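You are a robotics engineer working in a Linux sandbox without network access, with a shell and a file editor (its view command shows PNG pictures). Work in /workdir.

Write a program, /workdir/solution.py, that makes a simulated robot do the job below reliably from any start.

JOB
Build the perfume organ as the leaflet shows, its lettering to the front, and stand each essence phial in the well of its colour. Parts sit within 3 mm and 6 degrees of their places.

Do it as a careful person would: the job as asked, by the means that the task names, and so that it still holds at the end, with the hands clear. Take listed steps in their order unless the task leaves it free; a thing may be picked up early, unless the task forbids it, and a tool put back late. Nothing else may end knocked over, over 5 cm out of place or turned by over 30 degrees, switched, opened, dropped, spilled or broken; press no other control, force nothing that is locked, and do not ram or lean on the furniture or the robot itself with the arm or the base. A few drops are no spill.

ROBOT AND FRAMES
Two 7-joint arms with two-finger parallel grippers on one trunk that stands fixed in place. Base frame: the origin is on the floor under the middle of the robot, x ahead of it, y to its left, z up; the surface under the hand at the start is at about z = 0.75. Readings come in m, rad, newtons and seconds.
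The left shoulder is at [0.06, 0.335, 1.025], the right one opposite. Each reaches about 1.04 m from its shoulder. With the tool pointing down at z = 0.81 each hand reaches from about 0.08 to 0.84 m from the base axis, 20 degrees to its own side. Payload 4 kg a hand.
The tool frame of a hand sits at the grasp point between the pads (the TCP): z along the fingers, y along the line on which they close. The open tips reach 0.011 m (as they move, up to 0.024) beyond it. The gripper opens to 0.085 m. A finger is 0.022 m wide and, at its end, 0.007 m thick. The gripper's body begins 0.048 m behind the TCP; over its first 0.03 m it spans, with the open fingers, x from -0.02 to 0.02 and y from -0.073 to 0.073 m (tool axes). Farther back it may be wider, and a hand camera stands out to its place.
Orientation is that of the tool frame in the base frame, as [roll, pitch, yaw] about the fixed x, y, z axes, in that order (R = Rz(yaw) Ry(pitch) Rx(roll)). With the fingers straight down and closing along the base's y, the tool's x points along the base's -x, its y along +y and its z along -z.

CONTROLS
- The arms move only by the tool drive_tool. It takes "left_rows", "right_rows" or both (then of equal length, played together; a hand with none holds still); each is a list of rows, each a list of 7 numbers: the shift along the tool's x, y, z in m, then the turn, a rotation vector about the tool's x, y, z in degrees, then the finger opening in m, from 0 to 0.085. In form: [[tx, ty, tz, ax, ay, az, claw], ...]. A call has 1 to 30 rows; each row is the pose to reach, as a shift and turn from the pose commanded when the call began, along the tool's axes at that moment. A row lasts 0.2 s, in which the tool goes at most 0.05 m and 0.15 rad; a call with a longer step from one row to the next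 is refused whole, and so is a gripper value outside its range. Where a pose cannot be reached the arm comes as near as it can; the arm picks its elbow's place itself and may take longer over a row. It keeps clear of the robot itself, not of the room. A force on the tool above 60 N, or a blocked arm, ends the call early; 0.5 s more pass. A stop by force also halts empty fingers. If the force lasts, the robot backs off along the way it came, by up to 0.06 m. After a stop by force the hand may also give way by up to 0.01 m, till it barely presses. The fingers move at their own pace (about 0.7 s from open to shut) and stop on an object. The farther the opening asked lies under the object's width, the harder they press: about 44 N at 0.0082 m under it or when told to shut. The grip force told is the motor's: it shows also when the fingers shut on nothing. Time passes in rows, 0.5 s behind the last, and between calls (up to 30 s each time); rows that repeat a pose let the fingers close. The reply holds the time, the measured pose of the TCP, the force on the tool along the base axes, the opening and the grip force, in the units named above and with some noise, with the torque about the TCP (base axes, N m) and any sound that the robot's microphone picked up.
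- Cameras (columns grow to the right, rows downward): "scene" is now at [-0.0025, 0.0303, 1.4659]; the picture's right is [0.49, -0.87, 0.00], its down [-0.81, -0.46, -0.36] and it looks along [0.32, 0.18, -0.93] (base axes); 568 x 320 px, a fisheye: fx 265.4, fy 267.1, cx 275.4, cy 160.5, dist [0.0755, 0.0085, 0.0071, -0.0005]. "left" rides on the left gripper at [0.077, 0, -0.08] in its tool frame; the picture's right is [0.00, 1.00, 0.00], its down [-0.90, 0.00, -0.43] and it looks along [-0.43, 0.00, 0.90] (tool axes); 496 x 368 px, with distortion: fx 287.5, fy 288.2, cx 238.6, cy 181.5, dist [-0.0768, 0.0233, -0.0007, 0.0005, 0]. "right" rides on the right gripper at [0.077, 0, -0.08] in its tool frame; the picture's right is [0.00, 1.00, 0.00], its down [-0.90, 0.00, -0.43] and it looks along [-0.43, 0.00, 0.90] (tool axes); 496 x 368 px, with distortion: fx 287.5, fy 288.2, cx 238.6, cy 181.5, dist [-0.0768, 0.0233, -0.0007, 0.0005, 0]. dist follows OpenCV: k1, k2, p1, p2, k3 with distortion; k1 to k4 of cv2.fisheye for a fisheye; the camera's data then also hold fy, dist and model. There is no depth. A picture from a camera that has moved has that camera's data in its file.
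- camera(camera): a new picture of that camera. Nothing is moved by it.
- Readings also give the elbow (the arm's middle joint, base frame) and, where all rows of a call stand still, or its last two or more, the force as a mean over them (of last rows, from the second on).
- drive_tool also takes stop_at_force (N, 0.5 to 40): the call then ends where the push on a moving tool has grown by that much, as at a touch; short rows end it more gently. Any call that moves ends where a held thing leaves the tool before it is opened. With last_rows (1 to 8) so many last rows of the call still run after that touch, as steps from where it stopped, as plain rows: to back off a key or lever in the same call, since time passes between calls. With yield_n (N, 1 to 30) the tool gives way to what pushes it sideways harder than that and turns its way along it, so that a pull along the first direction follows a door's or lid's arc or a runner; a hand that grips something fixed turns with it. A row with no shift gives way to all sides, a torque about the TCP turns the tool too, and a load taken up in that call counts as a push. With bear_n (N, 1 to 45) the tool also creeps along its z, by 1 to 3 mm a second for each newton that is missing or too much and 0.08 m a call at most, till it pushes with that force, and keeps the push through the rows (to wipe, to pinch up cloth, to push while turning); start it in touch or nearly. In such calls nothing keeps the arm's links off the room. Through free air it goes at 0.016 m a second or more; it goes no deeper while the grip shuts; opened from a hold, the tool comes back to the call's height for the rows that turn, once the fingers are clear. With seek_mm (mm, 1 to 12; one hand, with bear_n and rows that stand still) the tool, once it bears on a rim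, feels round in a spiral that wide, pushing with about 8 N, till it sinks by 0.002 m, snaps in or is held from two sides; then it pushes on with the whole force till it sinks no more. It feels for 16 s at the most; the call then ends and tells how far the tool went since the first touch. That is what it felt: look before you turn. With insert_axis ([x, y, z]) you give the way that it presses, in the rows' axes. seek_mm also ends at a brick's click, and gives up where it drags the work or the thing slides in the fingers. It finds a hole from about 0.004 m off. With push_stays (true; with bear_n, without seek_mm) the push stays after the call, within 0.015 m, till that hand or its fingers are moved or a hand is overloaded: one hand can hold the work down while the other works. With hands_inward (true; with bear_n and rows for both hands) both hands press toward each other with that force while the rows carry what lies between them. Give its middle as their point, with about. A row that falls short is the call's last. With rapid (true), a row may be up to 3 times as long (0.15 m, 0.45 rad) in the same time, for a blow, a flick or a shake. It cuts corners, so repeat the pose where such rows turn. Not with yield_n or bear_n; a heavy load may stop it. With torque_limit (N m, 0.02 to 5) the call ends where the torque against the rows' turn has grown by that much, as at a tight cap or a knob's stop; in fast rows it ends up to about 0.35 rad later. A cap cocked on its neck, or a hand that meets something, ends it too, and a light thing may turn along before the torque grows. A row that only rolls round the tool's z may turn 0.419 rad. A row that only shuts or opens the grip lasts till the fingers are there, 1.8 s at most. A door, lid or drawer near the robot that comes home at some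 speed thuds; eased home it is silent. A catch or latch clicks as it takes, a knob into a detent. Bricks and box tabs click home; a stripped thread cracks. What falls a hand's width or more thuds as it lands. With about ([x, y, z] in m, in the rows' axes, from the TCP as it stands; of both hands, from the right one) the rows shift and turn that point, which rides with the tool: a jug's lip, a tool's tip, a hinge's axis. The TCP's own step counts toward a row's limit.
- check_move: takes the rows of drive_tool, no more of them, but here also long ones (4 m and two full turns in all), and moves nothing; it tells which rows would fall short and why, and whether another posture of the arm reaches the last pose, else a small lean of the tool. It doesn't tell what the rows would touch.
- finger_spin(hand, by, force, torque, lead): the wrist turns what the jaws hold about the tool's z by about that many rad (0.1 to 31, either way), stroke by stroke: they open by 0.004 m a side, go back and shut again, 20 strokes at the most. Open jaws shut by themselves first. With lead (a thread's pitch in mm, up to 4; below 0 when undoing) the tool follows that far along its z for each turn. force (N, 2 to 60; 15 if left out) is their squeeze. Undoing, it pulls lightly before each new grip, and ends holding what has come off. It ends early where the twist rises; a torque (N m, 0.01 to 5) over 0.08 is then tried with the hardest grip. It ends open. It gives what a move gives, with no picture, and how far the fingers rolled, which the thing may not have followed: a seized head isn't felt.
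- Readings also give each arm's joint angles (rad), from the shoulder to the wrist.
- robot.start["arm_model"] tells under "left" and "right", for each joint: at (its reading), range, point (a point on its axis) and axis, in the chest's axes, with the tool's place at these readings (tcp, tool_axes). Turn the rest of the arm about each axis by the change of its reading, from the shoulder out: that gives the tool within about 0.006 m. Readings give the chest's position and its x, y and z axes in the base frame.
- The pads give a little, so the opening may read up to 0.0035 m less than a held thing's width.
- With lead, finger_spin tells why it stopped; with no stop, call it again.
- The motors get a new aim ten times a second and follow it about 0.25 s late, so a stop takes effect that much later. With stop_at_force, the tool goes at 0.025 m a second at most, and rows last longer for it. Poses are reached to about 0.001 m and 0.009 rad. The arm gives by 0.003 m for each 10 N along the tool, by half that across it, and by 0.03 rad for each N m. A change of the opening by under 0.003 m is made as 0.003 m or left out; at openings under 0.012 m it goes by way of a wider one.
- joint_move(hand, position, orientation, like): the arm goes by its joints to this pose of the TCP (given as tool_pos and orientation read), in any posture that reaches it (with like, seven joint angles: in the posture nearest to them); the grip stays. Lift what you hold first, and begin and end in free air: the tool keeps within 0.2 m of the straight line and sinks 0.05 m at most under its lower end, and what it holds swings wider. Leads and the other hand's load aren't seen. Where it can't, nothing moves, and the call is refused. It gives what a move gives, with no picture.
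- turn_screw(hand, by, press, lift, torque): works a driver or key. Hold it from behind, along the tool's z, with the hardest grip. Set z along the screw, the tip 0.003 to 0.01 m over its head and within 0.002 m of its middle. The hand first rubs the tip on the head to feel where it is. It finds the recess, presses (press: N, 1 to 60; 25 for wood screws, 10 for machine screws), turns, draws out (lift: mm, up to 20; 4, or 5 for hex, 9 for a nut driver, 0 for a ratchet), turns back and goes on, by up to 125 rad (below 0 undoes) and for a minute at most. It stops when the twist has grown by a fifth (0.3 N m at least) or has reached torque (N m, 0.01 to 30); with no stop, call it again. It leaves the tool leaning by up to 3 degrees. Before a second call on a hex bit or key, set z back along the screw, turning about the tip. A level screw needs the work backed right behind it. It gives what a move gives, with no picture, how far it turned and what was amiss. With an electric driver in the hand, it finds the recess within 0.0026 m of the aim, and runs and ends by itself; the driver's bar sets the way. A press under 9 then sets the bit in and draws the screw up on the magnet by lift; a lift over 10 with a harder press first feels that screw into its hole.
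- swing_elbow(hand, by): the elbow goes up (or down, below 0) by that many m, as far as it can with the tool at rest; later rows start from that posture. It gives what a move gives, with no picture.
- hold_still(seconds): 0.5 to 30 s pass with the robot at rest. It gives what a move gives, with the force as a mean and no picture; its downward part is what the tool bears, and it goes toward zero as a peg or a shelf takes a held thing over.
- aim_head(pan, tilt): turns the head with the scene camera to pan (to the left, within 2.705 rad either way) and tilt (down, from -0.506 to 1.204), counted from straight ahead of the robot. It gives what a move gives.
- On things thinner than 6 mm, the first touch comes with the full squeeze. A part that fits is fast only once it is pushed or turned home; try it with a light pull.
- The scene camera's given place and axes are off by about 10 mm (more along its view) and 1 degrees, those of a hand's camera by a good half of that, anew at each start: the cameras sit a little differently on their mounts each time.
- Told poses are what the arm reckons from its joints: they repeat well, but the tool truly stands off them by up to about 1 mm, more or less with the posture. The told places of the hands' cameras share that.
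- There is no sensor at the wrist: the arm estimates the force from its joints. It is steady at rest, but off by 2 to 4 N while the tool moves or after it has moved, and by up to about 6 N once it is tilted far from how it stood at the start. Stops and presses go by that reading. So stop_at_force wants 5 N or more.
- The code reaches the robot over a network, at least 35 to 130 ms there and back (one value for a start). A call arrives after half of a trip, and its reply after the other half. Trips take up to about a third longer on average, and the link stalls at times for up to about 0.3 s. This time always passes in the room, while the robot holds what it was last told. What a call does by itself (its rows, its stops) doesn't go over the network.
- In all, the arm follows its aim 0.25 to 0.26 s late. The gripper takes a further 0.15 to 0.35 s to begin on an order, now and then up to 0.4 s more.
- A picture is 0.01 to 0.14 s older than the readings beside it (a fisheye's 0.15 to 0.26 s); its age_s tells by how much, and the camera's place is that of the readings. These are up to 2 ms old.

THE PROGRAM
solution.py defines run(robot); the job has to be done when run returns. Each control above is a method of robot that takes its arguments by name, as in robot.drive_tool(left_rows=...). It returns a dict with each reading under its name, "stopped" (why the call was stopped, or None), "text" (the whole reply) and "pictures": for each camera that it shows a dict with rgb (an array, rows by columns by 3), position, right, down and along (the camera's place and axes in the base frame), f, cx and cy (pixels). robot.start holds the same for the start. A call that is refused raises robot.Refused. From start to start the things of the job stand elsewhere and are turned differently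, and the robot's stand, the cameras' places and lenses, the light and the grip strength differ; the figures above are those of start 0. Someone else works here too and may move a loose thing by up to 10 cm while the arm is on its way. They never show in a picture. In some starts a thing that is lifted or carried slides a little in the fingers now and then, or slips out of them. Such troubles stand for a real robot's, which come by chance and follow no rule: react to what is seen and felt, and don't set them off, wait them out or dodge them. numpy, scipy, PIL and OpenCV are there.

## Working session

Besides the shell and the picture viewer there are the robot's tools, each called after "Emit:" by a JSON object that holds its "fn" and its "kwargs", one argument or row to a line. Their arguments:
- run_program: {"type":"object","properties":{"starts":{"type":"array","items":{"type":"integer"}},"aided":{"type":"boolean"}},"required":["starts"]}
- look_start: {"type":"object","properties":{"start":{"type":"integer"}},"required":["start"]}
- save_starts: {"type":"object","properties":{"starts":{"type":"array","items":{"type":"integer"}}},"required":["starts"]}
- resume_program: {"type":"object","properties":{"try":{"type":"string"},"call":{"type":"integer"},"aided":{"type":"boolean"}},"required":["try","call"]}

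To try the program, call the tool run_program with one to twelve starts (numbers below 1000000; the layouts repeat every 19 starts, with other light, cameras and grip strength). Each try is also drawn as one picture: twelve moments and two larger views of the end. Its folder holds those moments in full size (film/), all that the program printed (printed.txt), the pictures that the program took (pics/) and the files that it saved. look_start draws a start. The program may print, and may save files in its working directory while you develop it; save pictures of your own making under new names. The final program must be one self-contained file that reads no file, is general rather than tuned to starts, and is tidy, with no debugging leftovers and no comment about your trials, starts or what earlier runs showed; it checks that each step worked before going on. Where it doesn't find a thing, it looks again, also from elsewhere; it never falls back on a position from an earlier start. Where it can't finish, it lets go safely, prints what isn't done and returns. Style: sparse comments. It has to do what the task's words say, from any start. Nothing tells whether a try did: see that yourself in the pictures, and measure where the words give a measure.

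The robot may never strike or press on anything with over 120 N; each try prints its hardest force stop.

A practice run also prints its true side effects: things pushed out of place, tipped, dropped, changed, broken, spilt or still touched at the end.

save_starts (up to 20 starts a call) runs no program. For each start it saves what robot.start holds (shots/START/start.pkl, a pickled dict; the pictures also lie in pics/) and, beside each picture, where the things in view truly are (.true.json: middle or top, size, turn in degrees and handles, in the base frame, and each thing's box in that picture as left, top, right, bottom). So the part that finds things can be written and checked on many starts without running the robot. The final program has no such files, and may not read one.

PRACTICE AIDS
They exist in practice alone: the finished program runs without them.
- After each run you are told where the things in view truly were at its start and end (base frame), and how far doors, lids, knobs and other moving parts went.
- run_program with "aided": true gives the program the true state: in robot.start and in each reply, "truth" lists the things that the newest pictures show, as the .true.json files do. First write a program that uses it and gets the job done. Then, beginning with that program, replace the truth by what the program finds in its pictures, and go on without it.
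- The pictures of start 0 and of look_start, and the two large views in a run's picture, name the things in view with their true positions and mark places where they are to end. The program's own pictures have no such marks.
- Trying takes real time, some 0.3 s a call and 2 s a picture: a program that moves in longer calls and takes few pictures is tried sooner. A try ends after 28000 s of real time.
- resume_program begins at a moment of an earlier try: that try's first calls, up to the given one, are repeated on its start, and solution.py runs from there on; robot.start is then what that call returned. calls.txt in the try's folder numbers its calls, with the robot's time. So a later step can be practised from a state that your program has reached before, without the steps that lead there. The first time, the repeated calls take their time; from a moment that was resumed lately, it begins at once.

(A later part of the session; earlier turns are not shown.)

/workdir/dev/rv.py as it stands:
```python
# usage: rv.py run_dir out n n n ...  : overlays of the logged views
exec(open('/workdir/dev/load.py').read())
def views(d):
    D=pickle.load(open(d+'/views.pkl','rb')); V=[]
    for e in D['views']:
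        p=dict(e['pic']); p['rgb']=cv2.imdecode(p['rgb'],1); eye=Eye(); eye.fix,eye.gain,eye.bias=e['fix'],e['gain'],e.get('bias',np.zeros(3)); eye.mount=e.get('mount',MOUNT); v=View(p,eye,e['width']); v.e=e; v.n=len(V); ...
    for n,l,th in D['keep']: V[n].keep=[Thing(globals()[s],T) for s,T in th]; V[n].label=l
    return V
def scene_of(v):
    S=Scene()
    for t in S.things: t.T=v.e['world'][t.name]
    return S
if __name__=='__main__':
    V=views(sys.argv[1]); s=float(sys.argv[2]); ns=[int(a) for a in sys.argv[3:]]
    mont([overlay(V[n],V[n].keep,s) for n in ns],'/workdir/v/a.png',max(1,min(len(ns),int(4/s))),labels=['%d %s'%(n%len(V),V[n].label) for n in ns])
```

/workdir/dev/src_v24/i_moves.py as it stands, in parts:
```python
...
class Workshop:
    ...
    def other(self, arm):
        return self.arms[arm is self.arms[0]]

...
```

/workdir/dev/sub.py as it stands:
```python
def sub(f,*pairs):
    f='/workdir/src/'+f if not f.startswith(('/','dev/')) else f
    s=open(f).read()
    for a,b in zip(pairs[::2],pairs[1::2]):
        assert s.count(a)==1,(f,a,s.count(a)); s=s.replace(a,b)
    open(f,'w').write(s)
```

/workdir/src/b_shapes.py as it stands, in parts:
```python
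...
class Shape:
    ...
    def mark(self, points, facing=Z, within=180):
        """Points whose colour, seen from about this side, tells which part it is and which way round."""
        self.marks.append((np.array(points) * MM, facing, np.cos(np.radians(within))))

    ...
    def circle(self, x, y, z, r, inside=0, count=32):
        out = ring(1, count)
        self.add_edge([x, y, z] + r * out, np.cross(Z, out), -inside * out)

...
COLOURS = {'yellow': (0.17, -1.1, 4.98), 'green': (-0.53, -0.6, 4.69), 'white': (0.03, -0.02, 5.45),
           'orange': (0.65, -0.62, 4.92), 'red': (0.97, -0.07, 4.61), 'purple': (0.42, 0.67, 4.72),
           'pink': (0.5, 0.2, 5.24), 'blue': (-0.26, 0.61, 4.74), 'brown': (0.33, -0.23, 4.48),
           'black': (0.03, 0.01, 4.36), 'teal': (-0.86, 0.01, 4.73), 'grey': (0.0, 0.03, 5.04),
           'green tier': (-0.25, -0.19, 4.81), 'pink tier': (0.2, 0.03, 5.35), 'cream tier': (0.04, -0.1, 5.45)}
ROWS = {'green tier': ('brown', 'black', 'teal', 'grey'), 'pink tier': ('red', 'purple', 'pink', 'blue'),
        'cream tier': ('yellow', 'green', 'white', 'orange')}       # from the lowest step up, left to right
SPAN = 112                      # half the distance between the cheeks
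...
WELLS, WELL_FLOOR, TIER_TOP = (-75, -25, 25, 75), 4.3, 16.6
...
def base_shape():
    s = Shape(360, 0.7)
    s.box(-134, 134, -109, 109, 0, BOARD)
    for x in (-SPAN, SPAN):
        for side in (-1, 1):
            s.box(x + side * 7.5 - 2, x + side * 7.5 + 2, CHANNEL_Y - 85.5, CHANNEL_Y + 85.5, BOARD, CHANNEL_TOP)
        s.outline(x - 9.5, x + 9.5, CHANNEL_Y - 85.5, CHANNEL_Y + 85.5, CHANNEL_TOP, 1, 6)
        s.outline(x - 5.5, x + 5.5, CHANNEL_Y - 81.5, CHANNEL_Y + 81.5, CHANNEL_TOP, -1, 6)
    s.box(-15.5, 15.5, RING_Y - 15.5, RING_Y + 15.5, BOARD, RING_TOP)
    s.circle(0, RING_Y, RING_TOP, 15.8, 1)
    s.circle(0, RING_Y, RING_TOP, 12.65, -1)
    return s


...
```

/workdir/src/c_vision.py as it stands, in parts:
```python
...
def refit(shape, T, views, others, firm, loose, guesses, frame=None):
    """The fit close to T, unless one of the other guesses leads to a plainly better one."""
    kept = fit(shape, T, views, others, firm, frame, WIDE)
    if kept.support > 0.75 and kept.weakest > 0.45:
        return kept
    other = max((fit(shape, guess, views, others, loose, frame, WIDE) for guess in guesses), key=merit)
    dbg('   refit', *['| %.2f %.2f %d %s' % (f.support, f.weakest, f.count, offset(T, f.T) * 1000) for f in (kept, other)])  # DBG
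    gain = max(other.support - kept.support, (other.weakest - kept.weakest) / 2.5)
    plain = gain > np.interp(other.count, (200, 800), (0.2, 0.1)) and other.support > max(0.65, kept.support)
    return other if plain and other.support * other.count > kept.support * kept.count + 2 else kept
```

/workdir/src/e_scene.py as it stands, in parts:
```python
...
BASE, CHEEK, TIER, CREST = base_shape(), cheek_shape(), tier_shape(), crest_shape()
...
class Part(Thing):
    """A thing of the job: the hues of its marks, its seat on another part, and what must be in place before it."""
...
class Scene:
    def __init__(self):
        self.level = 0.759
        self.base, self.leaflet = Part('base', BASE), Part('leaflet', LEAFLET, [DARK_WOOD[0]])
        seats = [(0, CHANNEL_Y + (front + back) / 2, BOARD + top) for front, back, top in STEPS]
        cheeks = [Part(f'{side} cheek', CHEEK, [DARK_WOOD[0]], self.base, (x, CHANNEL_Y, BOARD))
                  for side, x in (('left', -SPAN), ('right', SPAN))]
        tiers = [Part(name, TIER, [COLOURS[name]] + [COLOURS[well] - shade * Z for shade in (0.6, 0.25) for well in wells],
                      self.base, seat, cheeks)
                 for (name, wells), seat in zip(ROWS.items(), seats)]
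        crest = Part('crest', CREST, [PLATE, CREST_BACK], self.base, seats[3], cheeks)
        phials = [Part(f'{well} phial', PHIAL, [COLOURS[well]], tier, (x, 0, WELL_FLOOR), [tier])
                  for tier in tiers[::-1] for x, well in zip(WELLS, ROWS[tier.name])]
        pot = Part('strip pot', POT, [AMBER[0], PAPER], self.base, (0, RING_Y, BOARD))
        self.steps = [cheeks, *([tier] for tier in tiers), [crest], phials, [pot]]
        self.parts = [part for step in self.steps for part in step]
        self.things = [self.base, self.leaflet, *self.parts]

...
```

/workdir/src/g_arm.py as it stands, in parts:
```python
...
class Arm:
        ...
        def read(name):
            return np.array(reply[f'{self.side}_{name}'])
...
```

```bash
cd /workdir; cat src/j_job.py src/k_job.py; cat dev/dbg.py
```

```text
# ---------------------------------------------------------------- handling the parts

# how far a part sinks into its seat
DEPTH = {CHEEK: 9 * MM, TIER: 12 * MM, CREST: 12 * MM, PHIAL: 12 * MM, POT: 8 * MM}
# how far above its grip the finger tips are still clear of a part
BRINK = {CHEEK: 0.04, TIER: 0.022, CREST: 0.032, PHIAL: 0.023, POT: 0.055}
FIRM = (0.001, 0.001, 0.001, 0.002, 0.006, 0.002)
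TIPPED = (0.001, 0.001, 0.001, 0.002, 0.04, 0.002)
SLID = (0.006, 0.001, 0.006, 0.003, 0.15, 0.003)
SEATED = (0.0015, 0.0015, 0.0005, 0.001, 0.001, 0.005)
STAIRS = cheek_shape(sides=())      # a held cheek's sides are lost against the channel behind it


def slides(shape, tool):
    """Ways in which a part may have slid down between the pads; a tall, flat one can go far and still be held."""
    down = unit(-tool[2, :3] * [1, 0, 1])
    depths = range(0, {CHEEK: 30, CREST: 18}.get(shape, 6) + 1, 6)
    return [pose((depth * down + aside * np.cross(Y, down)) * MM, turn(Y, angle))
            for aside in (-5, 0, 5) for depth in depths for angle in (-14, -7, 0, 7, 14)]


class Fitter(Workshop):
    def __init__(self, robot):
        super().__init__(robot)
        self.doubted, self.misses = set(), collections.Counter()

    def sight(self, arm, part, earlier=(), exact=True):
        """Looks whether the part is still there and measures it anew; returns the pictures that agree on it."""
        scene, views, hands = self.scene, [arm.look(exact)], [self.other(arm).hand]
        T = scene.confirm(part, views, hands)
        if T is None:
            point = part.middle
            scene.put(part, None)
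            raise Trouble(f'the {part.name} is not where it was', point)
        if earlier and norm(change(part.T, T)[:2]) < 2 * MM:
            views += earlier
            T = fit(part.shape, part.T, views, scene.known(part) + hands, STANDING).T
        part.T = T
        return views

    def check_neighbours(self, part, view):
        """A loose thing that has left its place may now stand in the hand's way."""
        scene = self.scene
        for thing in scene.known(part, scene.leaflet, scene.base):
            near = norm(thing.middle - part.middle) < 0.14 + thing.shape.ball[1]
            if near and not thing.placed and (thing, part) not in self.doubted and scene.shown(thing, view):
                found = fit(thing.shape, thing.T, [view], scene.known(thing), STANDING, reaches=WIDE)
                dbg('    nb', thing.name, view.n, '%.2f' % found.support, found.count)  # DBG
                if found.support < 0.33 and found.count > 40:
                    self.doubted.add((thing, part))
                    raise Trouble(f'the {thing.name} is not where it was', thing.middle)

    def grasp(self, part, plan, up):
        """Closes the fingers on the part, coming down the direction up."""
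        arm, grip = plan.arm, plan.grip

        def tool(height):
            return shifted(part.T @ grip.T, height * up)

        if not self.travel(arm, tool(HOVER)):
            raise Trouble(f'no way to the {part.name}')
        arm.fingers(grip.opening)
        start, views = arm.goal, self.sight(arm, part, exact=False)
        self.check_neighbours(part, views[0])
        try:
            arm.line(tool(BRINK[part.shape]), 0.015)
            start, views = arm.goal, self.sight(arm, part, views)
            if arm.sink(tool(0), up=up):
                if (arm.T - tool(0))[:3, 3] @ up > 3 * MM:
                    part.snag = bottom(arm.hand.shape, arm.T) + 2 * MM
                    raise Trouble(f'the fingers meet something at the {part.name}', part.middle)
                arm.line(shifted(arm.T, 3 * MM * up))
            self.sight(arm, part, views)
            arm.fingers(0)
            dbg(' grip %.1f' % (arm.width * 1000), arm.force)  # DBG
            if abs(arm.width - grip.width + 0.001) > 0.003:
                arm.fingers(grip.opening)
                raise Trouble(f'the {part.name} is not in the fingers', part.middle)
        except Trouble:
            arm.play(between(arm.goal, start, step=0.012))
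            raise
        # The pads centre the part and square it up.
        slip = offset(part.T @ grip.T, arm.T) * [1, 0, 1, 0, 1, 0]
        arm.held, arm.grip, arm.hold = part, grip, inverse(nudged(grip.T, slip))

    def pick(self, part, plan):
        part.T = plan.pick
        self.grasp(part, plan, rising(part.T @ plan.grip.T))
        plan.arm.origin, part.snag = part.T, 0.0
        plan.arm.line(shifted(plan.arm.goal, 0.03 * Z), 0.008)

    def draw_clear(self, part):
        """Slides a long part that no grip gets at away from its neighbours, under the shut finger tips."""
        room, skin, hand = Room(self.scene, part), apply(part.T, part.shape.skin), hand_shape(0)
        way = max(ring(0.025, 12), key=lambda way: room.gap(part.shape, shifted(part.T, way)))
        top = max(skin[norm((skin - part.middle)[:, :2]) < 6 * MM], key=lambda point: point[2])
        axes = [aimed(yaw_of(part.T) + side, tilt) for side in (-90, 90) for tilt in (0, 20, -20)]
        options = [(arm, T) for R in axes for T in [pose(top - tip_reach(0) * R[:, 2], R)] for arm in self.arms
                   if room.gap(hand, T) > 4 * MM and arm.reaches(T)]
        for arm, T in sorted(options, key=lambda option: option[0].strain(option[1])):
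            if self.travel(arm, shifted(T, HOVER * Z)):
                dbg(part.name, 'NOTE draw', arm.side, way * 1000, top * 1000, 'call', calls())  # DBG
                arm.fingers(0)
                arm.line(shifted(T, 0.02 * Z))
                arm.sink(shifted(T, -0.008 * Z), force=6)
                arm.play(between(arm.goal, shifted(arm.goal, way), step=0.002), bear_n=7)
                arm.rise(HOVER)
                arm.fingers(OPEN)
                part.T = part.last = None
                return

    def gauge(self, arm, spread=FIRM, exact=True):
        """Looks how the held part sits in the fingers, where it may have slid."""
        view, part = arm.look(exact), arm.held
        shape = STAIRS if part.shape is CHEEK and arm.hold[0, 1] < -0.5 else part.shape
        found = refit(shape, view.tool @ arm.hold, [view], self.scene.known(part), spread, SLID,
                      [view.tool @ slide @ arm.hold for slide in slides(part.shape, view.tool)], view.tool)
        d = offset(view.tool, found.T @ inverse(arm.hold)) * 1000  # DBG
        dbg(' SLID' if norm(d[:3]) > 2 or abs(d[4]) > 20 else ' hand', view.n, '%.2f %.2f %d %s' % (found.support, found.weakest, found.count, d))  # DBG
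        part.T, arm.hold = found.T, inverse(view.tool) @ found.T
        keep(view, part.name + ' held', [part], [])  # DBG
        return view, found

    def hand_over(self, part, giving, taking):
        giver, taker = giving.arm, taking.arm
        if not self.travel(giver, giving.place @ giving.grip.T):
            raise Trouble(f'no way for the {part.name}')
        self.gauge(giver, (0.002, 0.002, 0.002, 0.03, 0.01, 0.004))
        self.grasp(part, taking, -(part.T @ taking.grip.T)[:3, 2])
        giver.held = taker.origin = None
        giver.fingers(giver.grip.opening)
        giver.line(backed(giver.goal, HOVER))

    def place(self, part, plan):
        arm, scene, seat = plan.arm, self.scene, part.on
        spin, depth = pose(R=(inverse(part.home) @ plan.place)[:3, :3]), DEPTH[part.shape]
        room, aside = Room(scene, part), np.zeros(3)
        aside += BIAS(part)  # DBG

        def tool(up, forward=0.0):
            return shifted(part.home @ shifted(spin, aside - forward * Y) @ inverse(arm.hold), up * Z)

        def seated():
            """A long part that catches at one end tips in the fingers while the hand sinks on."""
            if part.shape.period:
                self.gauge(arm, TIPPED, exact=False)
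            dbg(' high %.1f' % (1000 * apply(part.T - part.home @ spin, part.shape.corners)[:, 2].max()), offset(part.home @ spin, part.T) * 1000) if part.shape.period else 0  # DBG
            return apply(part.T - part.home @ spin, part.shape.corners)[:, 2].max() < depth / 2

        def align():
            view, held = self.gauge(arm)
            if held.support < 0.4 and held.count > 70 and not self.misses[part]:
                self.misses[part] += 1
                raise Trouble(f'the {part.name} sits askew in the fingers')
            shape, others = scene.body(seat)
            found = fit(shape, seat.T, [view], others, SEATED)
            dbg(' seat', '%.2f' % found.support, found.count, change(seat.T, found.T) * 1000)  # DBG
            keep(view, part.name + ' place', [part, Thing(seat.shape, found.T)], scene.known())  # DBG
            if found.support < 0.42 and found.count > 20:
                raise Trouble(f'the {seat.name} is not where it was', seat.middle)
            scene.put(seat, found.T)
            if min(room.gap(hand_shape(arm.grip.opening), tool(up)) for up in (0, depth, 0.03)) < 0.5 * MM:
                raise Trouble(f'the {part.name} has slid too far in the fingers')

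        wide = 0.008 * (part.shape is TIER)     # to come down clear of the step behind it
        if not self.travel(arm, tool(depth + 0.05, wide)):
            raise Trouble(f'no way for the {part.name}')
        for attempt in range(4):
            arm.line(tool(depth + 0.035, wide))
            align()
            arm.drive(between(arm.goal, tool(depth + 0.02), step=0.012, angle=0.06))
            arm.sink(tool(depth + 0.004))
            align()
            arm.sink(tool(-0.003), step=MM, force=6)
            o = offset(tool(0) @ arm.hold, arm.T @ arm.hold) * 1000  # DBG
            done = seated()
            dbg(' in' if done else ' BLOCKED', o, arm.force, str(self.robot.stop)[:18])  # DBG
            if not done and (attempt or part.shape not in (TIER, CREST)):
                arm.play([arm.goal] * 3, bear_n=6, seek_mm=min(2 + attempt // 2 + self.misses[part], 4), insert_axis=(-arm.T[2, :3]).tolist())
                dbg(' SEEK', offset(tool(0) @ arm.hold, arm.T @ arm.hold) * 1000, arm.force, str(self.robot.stop)[:60])  # DBG
                done = seated()
            if done:
                break
            if part.shape is CHEEK:
                aside -= 0.015 * offset(part.home, part.T)[3] * Y       # away from the end that caught
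            arm.rise(0.012)
        else:
            self.misses[part] += 1
            raise Trouble(f'the {part.name} does not go in', seat.middle)
        self.release(arm, part.home @ spin)
        if not part.placed:
            part.T = part.home @ spin
            raise Trouble(f'the {part.name} needs a look from all sides', part.middle)

    def release(self, arm, T):
        part, arm.held = arm.held, None
        part.T = T
        arm.fingers(arm.grip.opening)
        arm.rise(HOVER)
        self.sight(arm, part)

    def set_down(self, arm, places):
        """Leaves the held part at the first of these poses that the arm gets to; returns whether there was one."""
        T = next((T for T in places if self.travel(arm, shifted(T @ inverse(arm.hold), 0.05 * Z))), None)
        if T is not None:
            arm.line(shifted(T @ inverse(arm.hold), 0.035 * Z))
            self.gauge(arm)
            arm.sink(shifted(T @ inverse(arm.hold), -0.003 * Z), step=0.002, force=6)
            self.release(arm, T)
        return T is not None

    def lower(self, arm):
        """Leaves the held part on whatever is under it."""
        part = arm.held
        arm.sink(shifted(arm.goal, (self.scene.level - 2 * MAT - bottom(part.shape, part.T)) * Z), force=6)
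        self.release(arm, part.T)

# ---------------------------------------------------------------- the job

TRIES = 6
FORECOURT = [(x * MM, -0.092, BOARD * MM) for x in (-60, 60, -110, 110)]      # free places on the base


class Job(Fitter):
    def __init__(self, robot):
        super().__init__(robot)
        self.tries, self.hunts = collections.Counter(), collections.Counter()
        self.shunned = collections.defaultdict(list)
        self.plots, self.spots = [], []         # the level places where tiers and phials have stood

    def relocate(self, point):
        """Looks round a point anew."""
        scene = self.scene
        arm = min(self.arms, key=lambda arm: -arm.sign * (point[1] - MIDDLE / 2))
        spot = np.r_[point[:2], np.clip(point[2] - 0.03, scene.level, scene.level + 0.08)]
        scene.review(self.inspect(arm, spot, 0.3, (20, 70, 110, 160, 200, 290)), around(pose(spot), 0.22))

    def hunt(self, thing):
        """Looks closely where a missing thing was glimpsed and, failing that, over the whole table."""
        dbg(' sweep for', thing.name, thing.lead)  # DBG
        self.hunts[thing] += 1
        if thing.lead is not None:
            self.relocate(thing.lead)
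        if thing.T is None:
            shift = (0.08, 0.0, -0.08)[self.hunts[thing] % 3]
            self.scene.review([view for arm in self.arms for view in self.sweep(arm, shift)])

    def spare_places(self, part):
        """Poses for the part on a free, level spot: standing, or a round one also lying."""
        shape, base, room = part.shape, self.scene.base, Room(self.scene, part)
        # A tier may have overhung the mat's edge; toward the base the mat goes on.
        inward = [(T, offset(T, base.T)[:3]) for T in self.plots]
        spots, rests = [T @ pose(0.15 * way[1] * Y) for T, way in inward], [UPRIGHT, HALF_TURN]
        if shape is CHEEK:
            spots.append(base.T @ pose(np.array([0, CHANNEL_Y, BOARD]) * MM))
        if not shape.period:
            spots = [T @ pose(share * way * [1, 1, 0]) for T, way in inward for share in (0.12, 0.3)] + self.spots
            spots += [base.T @ pose(spot) for spot in FORECOURT]
            rests = [UPRIGHT] + [pose(R=turn(Z, yaw)) @ shape.rests[1] for yaw in (0, 180, 90, 270)]
        for rest in rests:
            poses = [spot @ shifted(rest, -apply(rest, shape.ball[0]) * [1, 1, 0]) for spot in spots]
            gaps = [room.gap(shape, shifted(T, 0.02 * Z)) * (norm(change(part.T, T)[:3]) > 0.03) for T in poses]
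            yield from [poses[i] for i in np.argsort(gaps)[::-1][:4] if gaps[i] > 0.015]

    def loose_near(self, part, poses, reach):
        """The loose phials and pot that come this near to the part at any of these poses, nearest first."""
        points = np.vstack([apply(T, part.shape.skin) for T in poses])
        loose = [other for other in self.scene.known(part) if not other.shape.period and not other.placed]
        return sorted((other for other in loose if other.distance(points) < reach), key=lambda other: other.distance(points))

    def set_aside(self, parts):
        """Moves the first of these that can be moved to a spare place; returns whether there was one."""
        for part in parts:
            planner = Planner(self.scene, self.arms, part, self.shunned[part])
            for T in self.spare_places(part):
                for plan in planner.direct(T):
                    dbg(part.name, 'NOTE aside', plan.arm.side, T[:3, 3] * 1000, 'call', calls())  # DBG
                    self.pick(part, plan)
                    return self.set_down(plan.arm, [plan.place])
        return False

    def fit_part(self, part):
        start, home = part.T, part.home
        in_the_way = self.loose_near(part, [shifted(home, up * Z) for up in (-0.06, -0.03, 0, 0.03)], 2 * MM)
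        if in_the_way:
            if not self.set_aside(in_the_way):
                raise Trouble(f'the {in_the_way[0].name} is in the way', in_the_way[0].middle)
            return
        planner = Planner(self.scene, self.arms, part, self.shunned[part])
        plans = planner.direct(home) or planner.handed(home)
        if not plans:
            if not self.set_aside(self.loose_near(part, [start, home], FAR)[:2] + [part]):
                if part.dropped and part.shape in (TIER, CREST):
                    self.draw_clear(part)
                raise Trouble(f'no grip for the {part.name}', start[:3, 3])
            return
        dbg(part.name, *['%s %.1f' % (plan.arm.side, plan.cost) for plan in plans], 'call', calls())  # DBG
        if part.shape in (TIER, PHIAL) and lean_of(start) < 1 and start[2, 3] < self.scene.level + 3 * MM:
            (self.plots if part.shape is TIER else self.spots).append(start)
        try:
            self.pick(part, plans[0])
            if len(plans) > 1:
                self.hand_over(part, *plans)
            self.place(part, plans[-1])
        except Trouble:
            self.shunned[part] += plans * (part.T is not None)
            raise

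    def next_part(self):
        """The part that is due by the leaflet's order, passing over those that were tried too often."""
        scene = self.scene
        for step in scene.steps:
            due = [part for part in step if part.ready and not part.placed and not scene.bears(part) and self.tries[part] < TRIES]
            if due:
                return min(due, key=lambda part: self.tries[part] // 2)
        return None

    def empty_hands(self):
        for arm in self.arms:
            if arm.held:
                planner = Planner(self.scene, self.arms, arm.held)
                spare = (T for at in self.spare_places(arm.held) for T in planner.best(arm, at, arm.grip)[1:] if T is not None)
                if not self.set_down(arm, itertools.chain([arm.origin] * (arm.origin is not None), spare)):
                    self.lower(arm)

    def build(self):
        scene, doubts, checked, troubles = self.scene, [], None, collections.Counter()
        while max(troubles.values(), default=0) <= TRIES:
            try:
                self.empty_hands()
                while doubts:
                    self.relocate(doubts.pop())
                part = self.next_part()
                lost = [thing for thing in scene.missing() if self.hunts[thing] < (TRIES if thing is part else 2)]
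                if lost:
                    self.hunt(lost[0])
                elif part is not None:
                    self.tries[part] += 1
                    if part.T is not None:
                        self.fit_part(part)
                elif checked != self.tries:
                    checked = self.tries.copy()
                    dbg('look over', 'call', calls())  # DBG
                    self.relocate(apply(scene.base.T, [0, 0.02, 0.12]))
                else:
                    return
            except Trouble as trouble:
                dbg('TROUBLE', calls(), trouble.args, self.robot.stop)  # DBG
                print(trouble)
                troubles[str(trouble)] += 1
                doubts += [trouble.point] * (trouble.point is not None)

    def finish(self):
        """Leaves the hands empty and clear, and tells what is not done."""
        for step in (self.empty_hands, *(functools.partial(self.park, arm) for arm in self.arms)):
            try:
                step()
            except Trouble as trouble:
                print(trouble)
        left = [part.name for part in self.scene.parts if not part.placed]
        print('Not in place: ' + ', '.join(left) if left else 'The perfume organ is built and filled.')


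def run(robot):
    job = Job(robot)
    for _ in range(2):
        try:
            job.survey()
        except Trouble as trouble:
            print(trouble)
        else:
            job.build()
            break
    job.finish()

# ---- development only
import pickle, time, traceback
np.set_printoptions(precision=1,suppress=True,linewidth=200)
_T=[]; _L=[]; _V=[]; _K=[]; _N=[0,0]; _R=[None]
def dbg(*a): _L.append(' '.join(str(x) for x in a))
def calls(): return _N[0]
def seen(arm,view):
    view.n=len(_V); p=dict(_R[0]); p['rgb']=cv2.imencode('.png',p['rgb'])[1]
    _V.append(dict(side=arm.side,pic=p,width=arm.width,fix=arm.eye.fix,mount=arm.eye.mount,bias=arm.eye.bias,gain=arm.eye.gain,call=_N[0],told=arm.told,q=arm.q,world={t.name:t.T for t in _J[0].scene.things},held=arm.held and arm.held.name,grip=arm.hold))
def keep(view,label,things,others):
    nm={BASE:'BASE',CHEEK:'CHEEK',TIER:'TIER',CREST:'CREST',PHIAL:'PHIAL',POT:'POT',LEAFLET:'LEAFLET'}
    _K.append((view.n,label,[(nm[t.shape],t.T) for t in things]))
class _Spy:
    def __init__(s,r): s.r=r; s.start=r.start; s.Refused=r.Refused; s.truth={}
    def __getattr__(s,n):
        def f(**k):
            rep=getattr(s.r,n)(**k); _N[0]+=1
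            if n=='camera': _R[0]=rep['pictures'][k['camera']]
            if 'sound' in rep['text'].lower() or 'thud' in rep['text'].lower(): dbg('  SOUND',_N[0],[l for l in rep['text'].split('\n') if 'sound' in l.lower() or 'thud' in l.lower()])
            if 'out of reach' in rep['text']: dbg('  NOTE SHORT',_N[0],[l for l in rep['text'].split('\n') if 'out of reach' in l])
            s.last=rep; s.stop=rep.get('stopped') if n!='camera' else getattr(s,'stop',None); _T.append((_N[0],n,rep.get('time_s'),rep.get('stopped'),[rep.get(a+b) for a in ('left_','right_') for b in ('tool_pos','width','contact_force')])); _N[1]=rep.get('time_s',_N[1])
            return rep
        return f
_J=[None]; _init=Job.__init__
def _i(self,robot): _J[0]=self; _init(self,robot)
Job.__init__=_i
_run=run
def run(robot):
    t0=time.time()
    try: _run(_Spy(robot))
    except Exception: dbg(traceback.format_exc()); print(traceback.format_exc()[-600:])
    print('calls',_N[0],'sim',_N[1],'pics',len(_V),'real %.0f'%(time.time()-t0))
    open('log.txt','w').write('\n'.join(_L)+'\n'); pickle.dump(dict(views=_V,keep=_K,calls=_T),open('views.pkl','wb'))
def BIAS(part): return np.zeros(3)
```

```bash
cd /workdir; cp -r src dev/src_v25; python3 - <<'E'
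import glob,re,numpy as np
rows=[]
for f in sorted(glob.glob('runs/0[34]*/log.txt')):
    if int(f.split('/')[1][:3])<38: continue
    L=open(f).read().split('\n')
    for i,l in enumerate(L):
        if l.startswith('   refit'):
            p=l.split('|')[1:]
            try:
                k=[float(x) for x in p[0].split()[:3]]; o=[float(x) for x in p[1].split()[:3]]
            except: continue
            gain=max(o[0]-k[0],(o[1]-k[1])/2.5)
            plain=gain>np.interp(o[2],(200,800),(0.2,0.1)) and o[0]>max(0.65,k[0])
            if plain and o[0]*o[2]>k[0]*k[2]+2:
                rows.append((o[1],f.split('/')[1],k,o,L[i+1][:90]))
print(len(rows))
for r in sorted(rows)[:22]: print(r)
E
```

```text
115
(0.0, '045_start102', [0.1, 0.1, 117.0], [0.69, 0.0, 70.0], '  found crest 0.60 hue 0.4 lean 0 [697.5 172.  755.2]')
(0.01, '045_start102', [0.12, 0.0, 2.0], [0.74, 0.01, 6.0], '   refit | 0.22 0.04 101 [-1.7  3.3  1.5  0.   1.8 18.3] | 0.50 0.00 58 [ 2.   4.   9.6 31')
(0.04, '045_start102', [0.27, 0.07, 47.0], [0.69, 0.04, 57.0], '  found crest 0.61 hue 0.4 lean 1 [697.5 172.  755.5]')
(0.07, '045_start104', [0.6, 0.03, 217.0], [0.84, 0.07, 208.0], '   refit | 0.83 0.06 208 [ 0.1  0.   0.  -0.1 -0.1  0. ] | 0.86 0.09 206 [  0.2  -0.    0.')
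(0.08, '045_start102', [0.42, 0.42, 196.0], [0.74, 0.08, 229.0], '  confirm crest [185] 0.74 0.08 229 hue 6.0 [ -1.3 -20.5 -25.7  -2.4  17.1  -0.2]')
(0.1, '045_start102', [0.34, 0.1, 196.0], [0.68, 0.1, 232.0], '  confirm crest [199] 0.68 0.10 232 hue 6.0 [ -0.9 -23.7 -22.9 -21.8  11.9  -1.2]')
(0.13, '045_start110', [0.5, 0.15, 120.0], [0.76, 0.13, 165.0], '   refit | 0.71 0.14 163 [ 0.8  0.  -0.2  0.6 -0.8  0.8] | 0.81 0.11 146 [  2.1   0.2  -4.')
(0.17, '045_start102', [0.42, 0.12, 196.0], [0.75, 0.17, 231.0], '  confirm crest [192] 0.75 0.17 231 hue 6.0 [ -1.2 -24.3 -24.9 -32.9  15.5  -0.7]')
(0.18, '048_start105', [0.59, 0.52, 69.0], [0.86, 0.18, 171.0], ' SLID 60 0.86 0.18 171 [  3.2  -0.1  12.3  -0.1 357.8   0. ]')
(0.2, '048_start105', [0.43, 0.48, 67.0], [0.87, 0.2, 175.0], ' SLID 47 0.87 0.20 175 [ -4.3  -0.4  -7.    2.1 201.8  -2.8]')
(0.22, '045_start112', [0.35, 0.19, 234.0], [0.84, 0.22, 233.0], '  confirm crest [124] 0.84 0.22 233 hue 6.0 [  4.2  -2.6 -21.  -19.1  -3.7  -4.8]')
(0.22, '045_start112', [0.53, 0.0, 186.0], [0.91, 0.22, 206.0], '  confirm crest [98] 0.91 0.22 206 hue 6.0 [  4.3 -19.  -16.6 -25.2  -0.5  -1.1]')
(0.26, '039_start111', [0.45, 0.43, 123.0], [0.68, 0.26, 129.0], ' SLID 52 0.68 0.26 129 [ -4.3   0.    1.9  -2.  199.9   2.2]')
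(0.26, '039_start114', [0.36, 0.25, 113.0], [0.68, 0.26, 108.0], ' SLID 44 0.68 0.26 108 [ 3.2  0.9 -6.7  0.2 32.8  0.8]')
(0.28, '039_start114', [0.39, 0.33, 115.0], [0.67, 0.28, 111.0], ' SLID 40 0.67 0.28 111 [ 3.3  0.9 -6.7  0.8 28.9 -1.6]')
(0.37, '045_start102', [0.51, 0.38, 145.0], [0.75, 0.37, 205.0], '   refit | 0.74 0.37 207 [-0.   0.  -0.3  0.1  0.4 -0.2] | 0.79 0.43 205 [  0.3   0.4  -4.')
(0.39, '039_start110', [0.22, 0.22, 16.0], [0.68, 0.39, 15.0], '   refit | 0.31 0.18 62 [-3.5 -0.4  0.3  0.1 -0.1  0. ] | 0.41 0.27 56 [  -5.4   -1.6    7')
(0.4, '043_start147', [0.48, 0.32, 15.0], [0.9, 0.4, 19.0], '   refit | 0.17 0.16 462 [ 2.   2.7 -1.3  2.8 -0.6 42.5] | 0.28 0.21 489 [  0.7   2.9  -6.')
(0.41, '038_start103', [0.0, 0.0, 4.0], [0.78, 0.41, 9.0], '  found pink tier 1.00 hue 0.1 lean 0 [465.6 373.9 759.4]')
(0.41, '045_start111', [0.63, 0.37, 136.0], [0.84, 0.41, 203.0], '  confirm crest [112] 0.84 0.41 203 hue 0.1 [ -0.1  -7.    5.5 -89.9 -31.3   8.2]')
(0.49, '039_start115', [0.29, 0.28, 85.0], [0.72, 0.49, 91.0], ' SLID 137 0.72 0.49 91 [  0.8   0.6  12.4  -1.1 -41.    0. ]')
(0.53, '039_start111', [0.42, 0.32, 113.0], [0.68, 0.53, 117.0], ' SLID 47 0.68 0.53 117 [  2.7  -0.9   6.6  -0.7 -58.1   2.1]')
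```

```bash
cd /workdir; for s in 111 114; do echo == $s; grep -n -B6 -A10 -E "SLID (52|44|40) " runs/039_start$s/log.txt | cut -c1-170 | head -50; done
```

```text
== 111
97- hand 50 0.70 0.44 121 [-0.4 -0.3  1.3  0.4 -0.2 -0.7]
98- seat 0.97 133 [ 0.2 -0.1  0.1 -0.  -0.   0.8]
99-   refit | 0.62 0.40 122 [-0.3 -0.1 -0.1 -1.1  0.4 -0.1] | 0.75 0.61 133 [ -0.2  -1.2  -0.9 -40.7   0.5  -0.7]
100- hand 51 0.62 0.40 122 [-0.   0.2  0.1 -0.4  1.1  0.1]
101- seat 0.99 115 [ 0.1  0.1 -0.   0.   0.   0.3]
102-   refit | 0.45 0.43 123 [  0.   -0.7  -0.  -17.6  -0.2   0. ] | 0.68 0.26 129 [  -0.2  -14.8    6.6 -199.9    0.2   -3.2]
103: SLID 52 0.68 0.26 129 [ -4.3   0.    1.9  -2.  199.9   2.2]
104- high 26.6 [  -0.4  -15.2   10.6 -197.3   -2.9   -8.4]
105- BLOCKED [-0.   0.3  3.8  2.1 -3.  -5. ] [1.  0.8 0.1] stopped in row 14 
106- SEEK [  -2.   -17.     8.5 -197.7   -5.9  -33.9] [ 0.1 -2.8  5.3] None
107-   refit | 0.41 0.23 126 [  0.5  -2.7   1.4 -29.2  -1.    0.8] | 0.55 0.46 128 [  1.3  17.1  -5.  176.5  -1.8   6.2]
108- SLID 53 0.41 0.23 126 [-0.4 -0.4 -0.5  0.3 29.2 -1.2]
109- high 28.5 [  -1.8  -19.9   10.2 -227.    -5.5  -33.3]
110-TROUBLE 137 ('the right cheek does not go in',) None
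111-   refit | 0.60 0.28 127 [-0.4 -1.9  0.9 -2.5  0.3 -0.5] | 0.77 0.70 127 [  0.7  20.5  -5.7 214.4  -2.5   7.8]
112- hand 54 0.60 0.28 127 [ 1.2  0.4 -1.4 -0.1  2.5  0.6]
113-   refit | 0.60 0.18 210 [-0.4  1.   0.3 -0.1  2.  -6.3] | 0.71 0.18 212 [ -0.5  -6.9  12.9 -85.3   3.1  -5.6]
== 114
57- hand 38 0.63 0.57 115 [ 0.1  0.4 -0.7 -0.1  0.3  0.4]
58- seat 0.94 111 [ 0.5 -0.1 -0.1  0.2 -0.  -0.8]
59-   refit | 0.58 0.50 116 [ 0.1 -0.1  0.2  0.1 -0.   0.1] | 0.62 0.60 115 [-0.1 -0.1  0.4  1.5 -0.7  0.7]
60- hand 39 0.58 0.50 116 [ 0.1 -0.1 -0.2 -0.  -0.1 -0.1]
61- seat 0.93 108 [-0.2 -0.1 -0.   0.   0.   0.7]
62-   refit | 0.39 0.33 115 [-0.4 -0.   0.2  1.3  0.3 -0.4] | 0.67 0.28 111 [ -0.8  -7.1   6.7 -28.9  -1.1   1.4]
63: SLID 40 0.67 0.28 111 [ 3.3  0.9 -6.7  0.8 28.9 -1.6]
64- high 10.5 [ -1.6  -7.4   7.9 -32.8   2.9   0.3]
65- BLOCKED [-0.6 -0.5  1.1 -5.4  5.1 -0.7] [-1.4  0.6  1.3] stopped in row 16 
66- SEEK [ -2.1  -7.    7.1 -25.1  -1.   -5.4] [ 0.5 -1.3  4.2] None
67-   refit | 0.60 0.27 109 [  0.1  -0.9   0.6 -12.1  -0.5   0.6] | 0.60 0.27 109 [  0.1  -1.2   0.9 -12.7  -1.1   1.3]
68- hand 41 0.60 0.27 109 [-0.1 -0.  -0.2  0.4 12.1 -0.7]
69- high 10.5 [ -2.   -7.7   7.5 -37.   -1.8  -4.4]
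70-   refit | 0.35 0.23 109 [-0.4 -0.7  0.5 -0.9  0.7 -1.2] | 0.67 0.61 113 [ 0.7  7.7 -6.3 36.3 -0.1 -0.7]
71- SLID 42 0.67 0.61 113 [ -3.4  -0.7   6.3   0.1 -36.3   0.6]
72- seat 0.93 107 [ 0.2  0.4  0.  -0.  -0.   0.2]
73-   refit | 0.74 0.69 113 [ 0.   0.  -0.1 -0.1  0.  -0.4] | 0.74 0.68 113 [ 0.   0.  -0.2 -0.9  0.1 -0.8]
74- hand 43 0.74 0.69 113 [-0.  -0.   0.2  0.1  0.1  0.4]
75- seat 0.95 112 [ 0.1 -0.1 -0.1  0.2  0.   0.8]
76-   refit | 0.36 0.25 113 [-0.5 -0.1  0.1 -1.   0.5 -0.3] | 0.68 0.26 108 [ -0.9  -7.3   6.7 -32.8  -0.   -0.8]
77: SLID 44 0.68 0.26 108 [ 3.2  0.9 -6.7  0.2 32.8  0.8]
78- high 10.4 [ -1.2  -7.    7.6 -33.8   1.5   0.4]
79- BLOCKED [-0.2 -0.3  0.8 -1.1  1.2  1.2] [-0.5 -0.9  1.3] stopped in row 16 
80- SEEK [ -1.6  -7.4   7.4 -28.8  10.2 -11.5] [-0.8  2.9  4.8] None
81-   refit | 0.55 0.22 109 [  0.2  -2.2   1.1 -23.8  -0.9   1. ] | 0.60 0.25 109 [  0.1  -3.3   2.3 -23.5  -1.8   2.2]
82- SLID 45 0.55 0.22 109 [ 0.3 -0.1 -0.5  0.6 23.8 -1.2]
83- high 12.9 [ -1.4  -8.9   8.6 -52.2   8.6 -10. ]
84-   refit | 0.39 0.20 118 [-0.5 -0.5  0.7  0.1  0.7 -1.3] | 0.61 0.56 113 [ 0.4  9.6 -6.8 54.9  0.2 -1.1]
85- hand 46 0.39 0.20 118 [ 0.4  0.4 -0.8 -0.3 -0.1  1.4]
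86- seat 0.93 102 [-0.  -0.   0.   0.1  0.  -0.9]
87-   refit | 0.55 0.20 118 [-0.  -0.6  0.4 -0.8 -0.1 -0.3] | 0.62 0.21 112 [-0.  -0.1  0.5 12.2  0.3 -1.3]
```

```bash
cd /workdir; cat dev/t_f2.py | head -40; python3 - <<'E'
exec(open('/workdir/dev/sub.py').read())
sub('c_vision.py',"""    plain = gain > np.interp(other.count, (200, 800), (0.2, 0.1)) and other.support > max(0.65, kept.support)
    return other if plain and other.support * other.count > kept.support * kept.count + 2 else kept
""","""    plain = gain > np.interp(other.count, (200, 800), (0.2, 0.1)) and other.support > max(0.65, kept.support)
    fuller = other.support * other.count > kept.support * kept.count + 2
    return other if plain and fuller and other.weakest > 0.33 else kept
""")
sub('b_shapes.py',"""    for x in (-SPAN, SPAN):
        s.circle(x, 0, TIER_TOP, 3.2, -1, 12)
""","""    s.mark([(x + dx, 0, 0) for x in WELLS for dx in (-3, 3)], -Z, 50)
    for x in (-SPAN, SPAN):
        s.circle(x, 0, TIER_TOP, 3.2, -1, 12)
""")
sub('e_scene.py',"""        tiers = [Part(name, TIER, [COLOURS[name]] + [COLOURS[well] - shade * Z for shade in (0.6, 0.25) for well in wells],
                      self.base, seat, cheeks)
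                 for (name, wells), seat in zip(ROWS.items(), seats)]
""","""        tiers = [Part(name, TIER, [COLOURS[name], *shaded, COLOURS[name]], self.base, seat, cheeks)
                 for (name, wells), seat in zip(ROWS.items(), seats)
                 for shaded in [[COLOURS[well] - shade * Z for shade in (0.6, 0.25) for well in wells]]]
""")
E
dev/mk.sh dev/dbg.py; ls runs | grep 045; cat dev/load.py
```

```text
# t_f2.py run what [k] : replays the review after the drop of "what"
exec(open('/workdir/dev/rv.py').read().split("if __name__")[0])
dbg=lambda *a:print(*a) if 'found' in a[0] else 0
what=sys.argv[1]; ims=[]; lab=[]
for k in sys.argv[2:]:
    d=glob.glob('/workdir/runs/'+k)[0]; L=open(d+'/log.txt').read().split('\n')
    c=[int(l.split()[1]) for l in L if 'slipped' in l and what in l][-1]
    V=views(d); vs=[v for v in V if v.e['call']>c][:6]; S=scene_of(vs[0]); S.level=S.base.T[2,3]
    D=pickle.load(open(d+'/views.pkl','rb'))['calls']; e=[v for v in V if v.e['call']<=c][-1]; i=0 if e.side=='left' else 3
    p=[x for x in D if x[0]<=c and x[4][i] is not None][-1][4][i]
    lost=[t for t in S.missing() if what in t.name]
    for t in lost: t.dropped=True
    for t in S.missing():
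        if t not in lost: S.things.remove(t)
    t=time.time(); S.review(vs,around(pose(p),0.22)); print(k,'time %.0f'%(time.time()-t),'missing',[p.name for p in S.missing()],[t.lead for t in S.missing()],flush=True)
    for t in lost:
        if t.T is not None: print('   R',t.T[2,:3],np.round(np.nan_to_num(colours(t,vs,S.known(t))-t.hues,nan=9),2).tolist()); pickle.dump({x.name:x.T for x in S.things},open('/tmp/w_%s_%s.pkl'%(k[-3:],what),'wb'))
    ims+=[overlay(v,[t for t in S.known() if t in lost],1) for v in vs[1::2]]; lab+=['%s %d'%(k[-3:],v.n) for v in vs[1::2]]
mont(ims,'/workdir/v/%s.png'%what,3,labels=lab)
045_start101
045_start102
045_start103
045_start104
045_start105
045_start106
045_start107
045_start108
045_start109
045_start110
045_start111
045_start112
import sys,glob,pickle,time,os; sys.path.insert(0,'/workdir/dev')
exec("".join(open(f).read() for f in sorted(glob.glob("/workdir/src/*.py"))))
dbg=lambda *a:None; seen=keep=lambda *a:None
from mont import mont
np.set_printoptions(precision=2,suppress=True,linewidth=170)
STARTS=sorted(int(f.split('/s')[-1][:-4]) for f in glob.glob('/workdir/data/s*.pkl'))
def load(k,cal=False):
    d=pickle.load(open(f'/workdir/data/s{k}.pkl','rb')); eyes={'left':Eye(),'right':Eye()}; V=[]
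    if cal:
        for s,f in pickle.load(open(f'/workdir/data/c{k}.pkl','rb'))['fix'].items(): eyes[s].fix=f
    for e in d['log']:
        p=dict(e['pic']); p['rgb']=cv2.imdecode(p['rgb'],1); v=View(p,eyes[e['side']],e['width']); v.tag,v.side,v.e,v.n=e["tag"],e["side"],e,len(V); V.append(v)
    return V,eyes,d['truth']
def bgr(v): return np.uint8(v.rgb[:,:,::-1]).copy()
def overlay(view,things,s=2,im=None):
    im=cv2.resize(bgr(view),None,fx=s,fy=s,interpolation=cv2.INTER_CUBIC) if im is None else im
    for thing in things:
        if thing.T is None: continue
        m=Matches(view,thing,[t for t in things if t is not thing],2)
        if not len(m.points): continue
        uv=view.project(apply(thing.T,m.points)); e=m.linearise(thing.T)[0]
        for a,w,r in zip(uv,m.weight,e): cv2.circle(im,tuple(int(x) for x in (a+.5)*s*16-8),14,(0,255,0) if w>.5 and abs(r)<.9 else (0,0,255),-1,cv2.LINE_AA,4)
    return im
WOOD_=np.array([118,88,72.])
def loadn(k):
    V,eyes,tr=load(k,True); c=pickle.load(open(f'/workdir/data/c{k}.pkl','rb'))
    P=np.array([[x,y,14] for x in range(-90,91,10) for y in range(-60,101,10)])*MM
    for s in ('right','left'):
        cs=np.array([c_ for c_ in (v.colour(apply(c['base'][s],P)) for v in V if v.side==s) if c_ is not None]); eyes[s].gain=WOOD_/np.median(cs,0)
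    return V,eyes,tr,c
def world(k):
    S=Scene(); w=pickle.load(open(f'/workdir/data/w{k}.pkl','rb'))
    for p in S.things: p.T=w[p.name]
    return S
```

```bash
cd /workdir; (timeout 500 python3 dev/t_f2.py tier 045_start10[1-6] 2>&1 | cut -c1-150 > /tmp/f2a.txt &) ; ls runs | grep 045_start1 | tail -6 | tr '\n' ' '; timeout 500 python3 dev/t_f2.py tier 045_start107 045_start108 045_start109 045_start110 045_start111 045_start112 2>&1 | grep -v "^   R" | cut -c1-150; sleep 5; grep -v "^   R" /tmp/f2a.txt
```

```text
045_start107 045_start108 045_start109 045_start110 045_start111 045_start112   found cream tier 0.91 hue 0.2 lean 0 [394.9  244.07 843.24]
045_start107 time 129 missing ['pink tier'] [array([0.21, 0.28, 0.78])]
  found pink tier 0.97 hue 0.1 lean 0 [497.93   0.61 825.12]
045_start108 time 8 missing [] []
  found cream tier 1.00 hue 0.2 lean 0 [442.13 436.5  759.19]
045_start109 time 4 missing [] []
  found cream tier 0.93 hue 0.1 lean 0 [598.24  49.62 857.4 ]
045_start110 time 8 missing [] []
  found pink tier 0.92 hue 0.2 lean 32 [407.89  94.6  811.2 ]
045_start111 time 114 missing [] []
  found pink tier 0.96 hue 0.1 lean 0 [399.24  92.29 825.2 ]
045_start112 time 9 missing [] []
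  found cream tier 0.94 hue 0.4 lean 149 [333.26 182.55 783.97]
  found cream tier 0.94 hue 0.4 lean 149 [333.26 182.55 783.97]
045_start10[1-6] time 41 missing [] []
```

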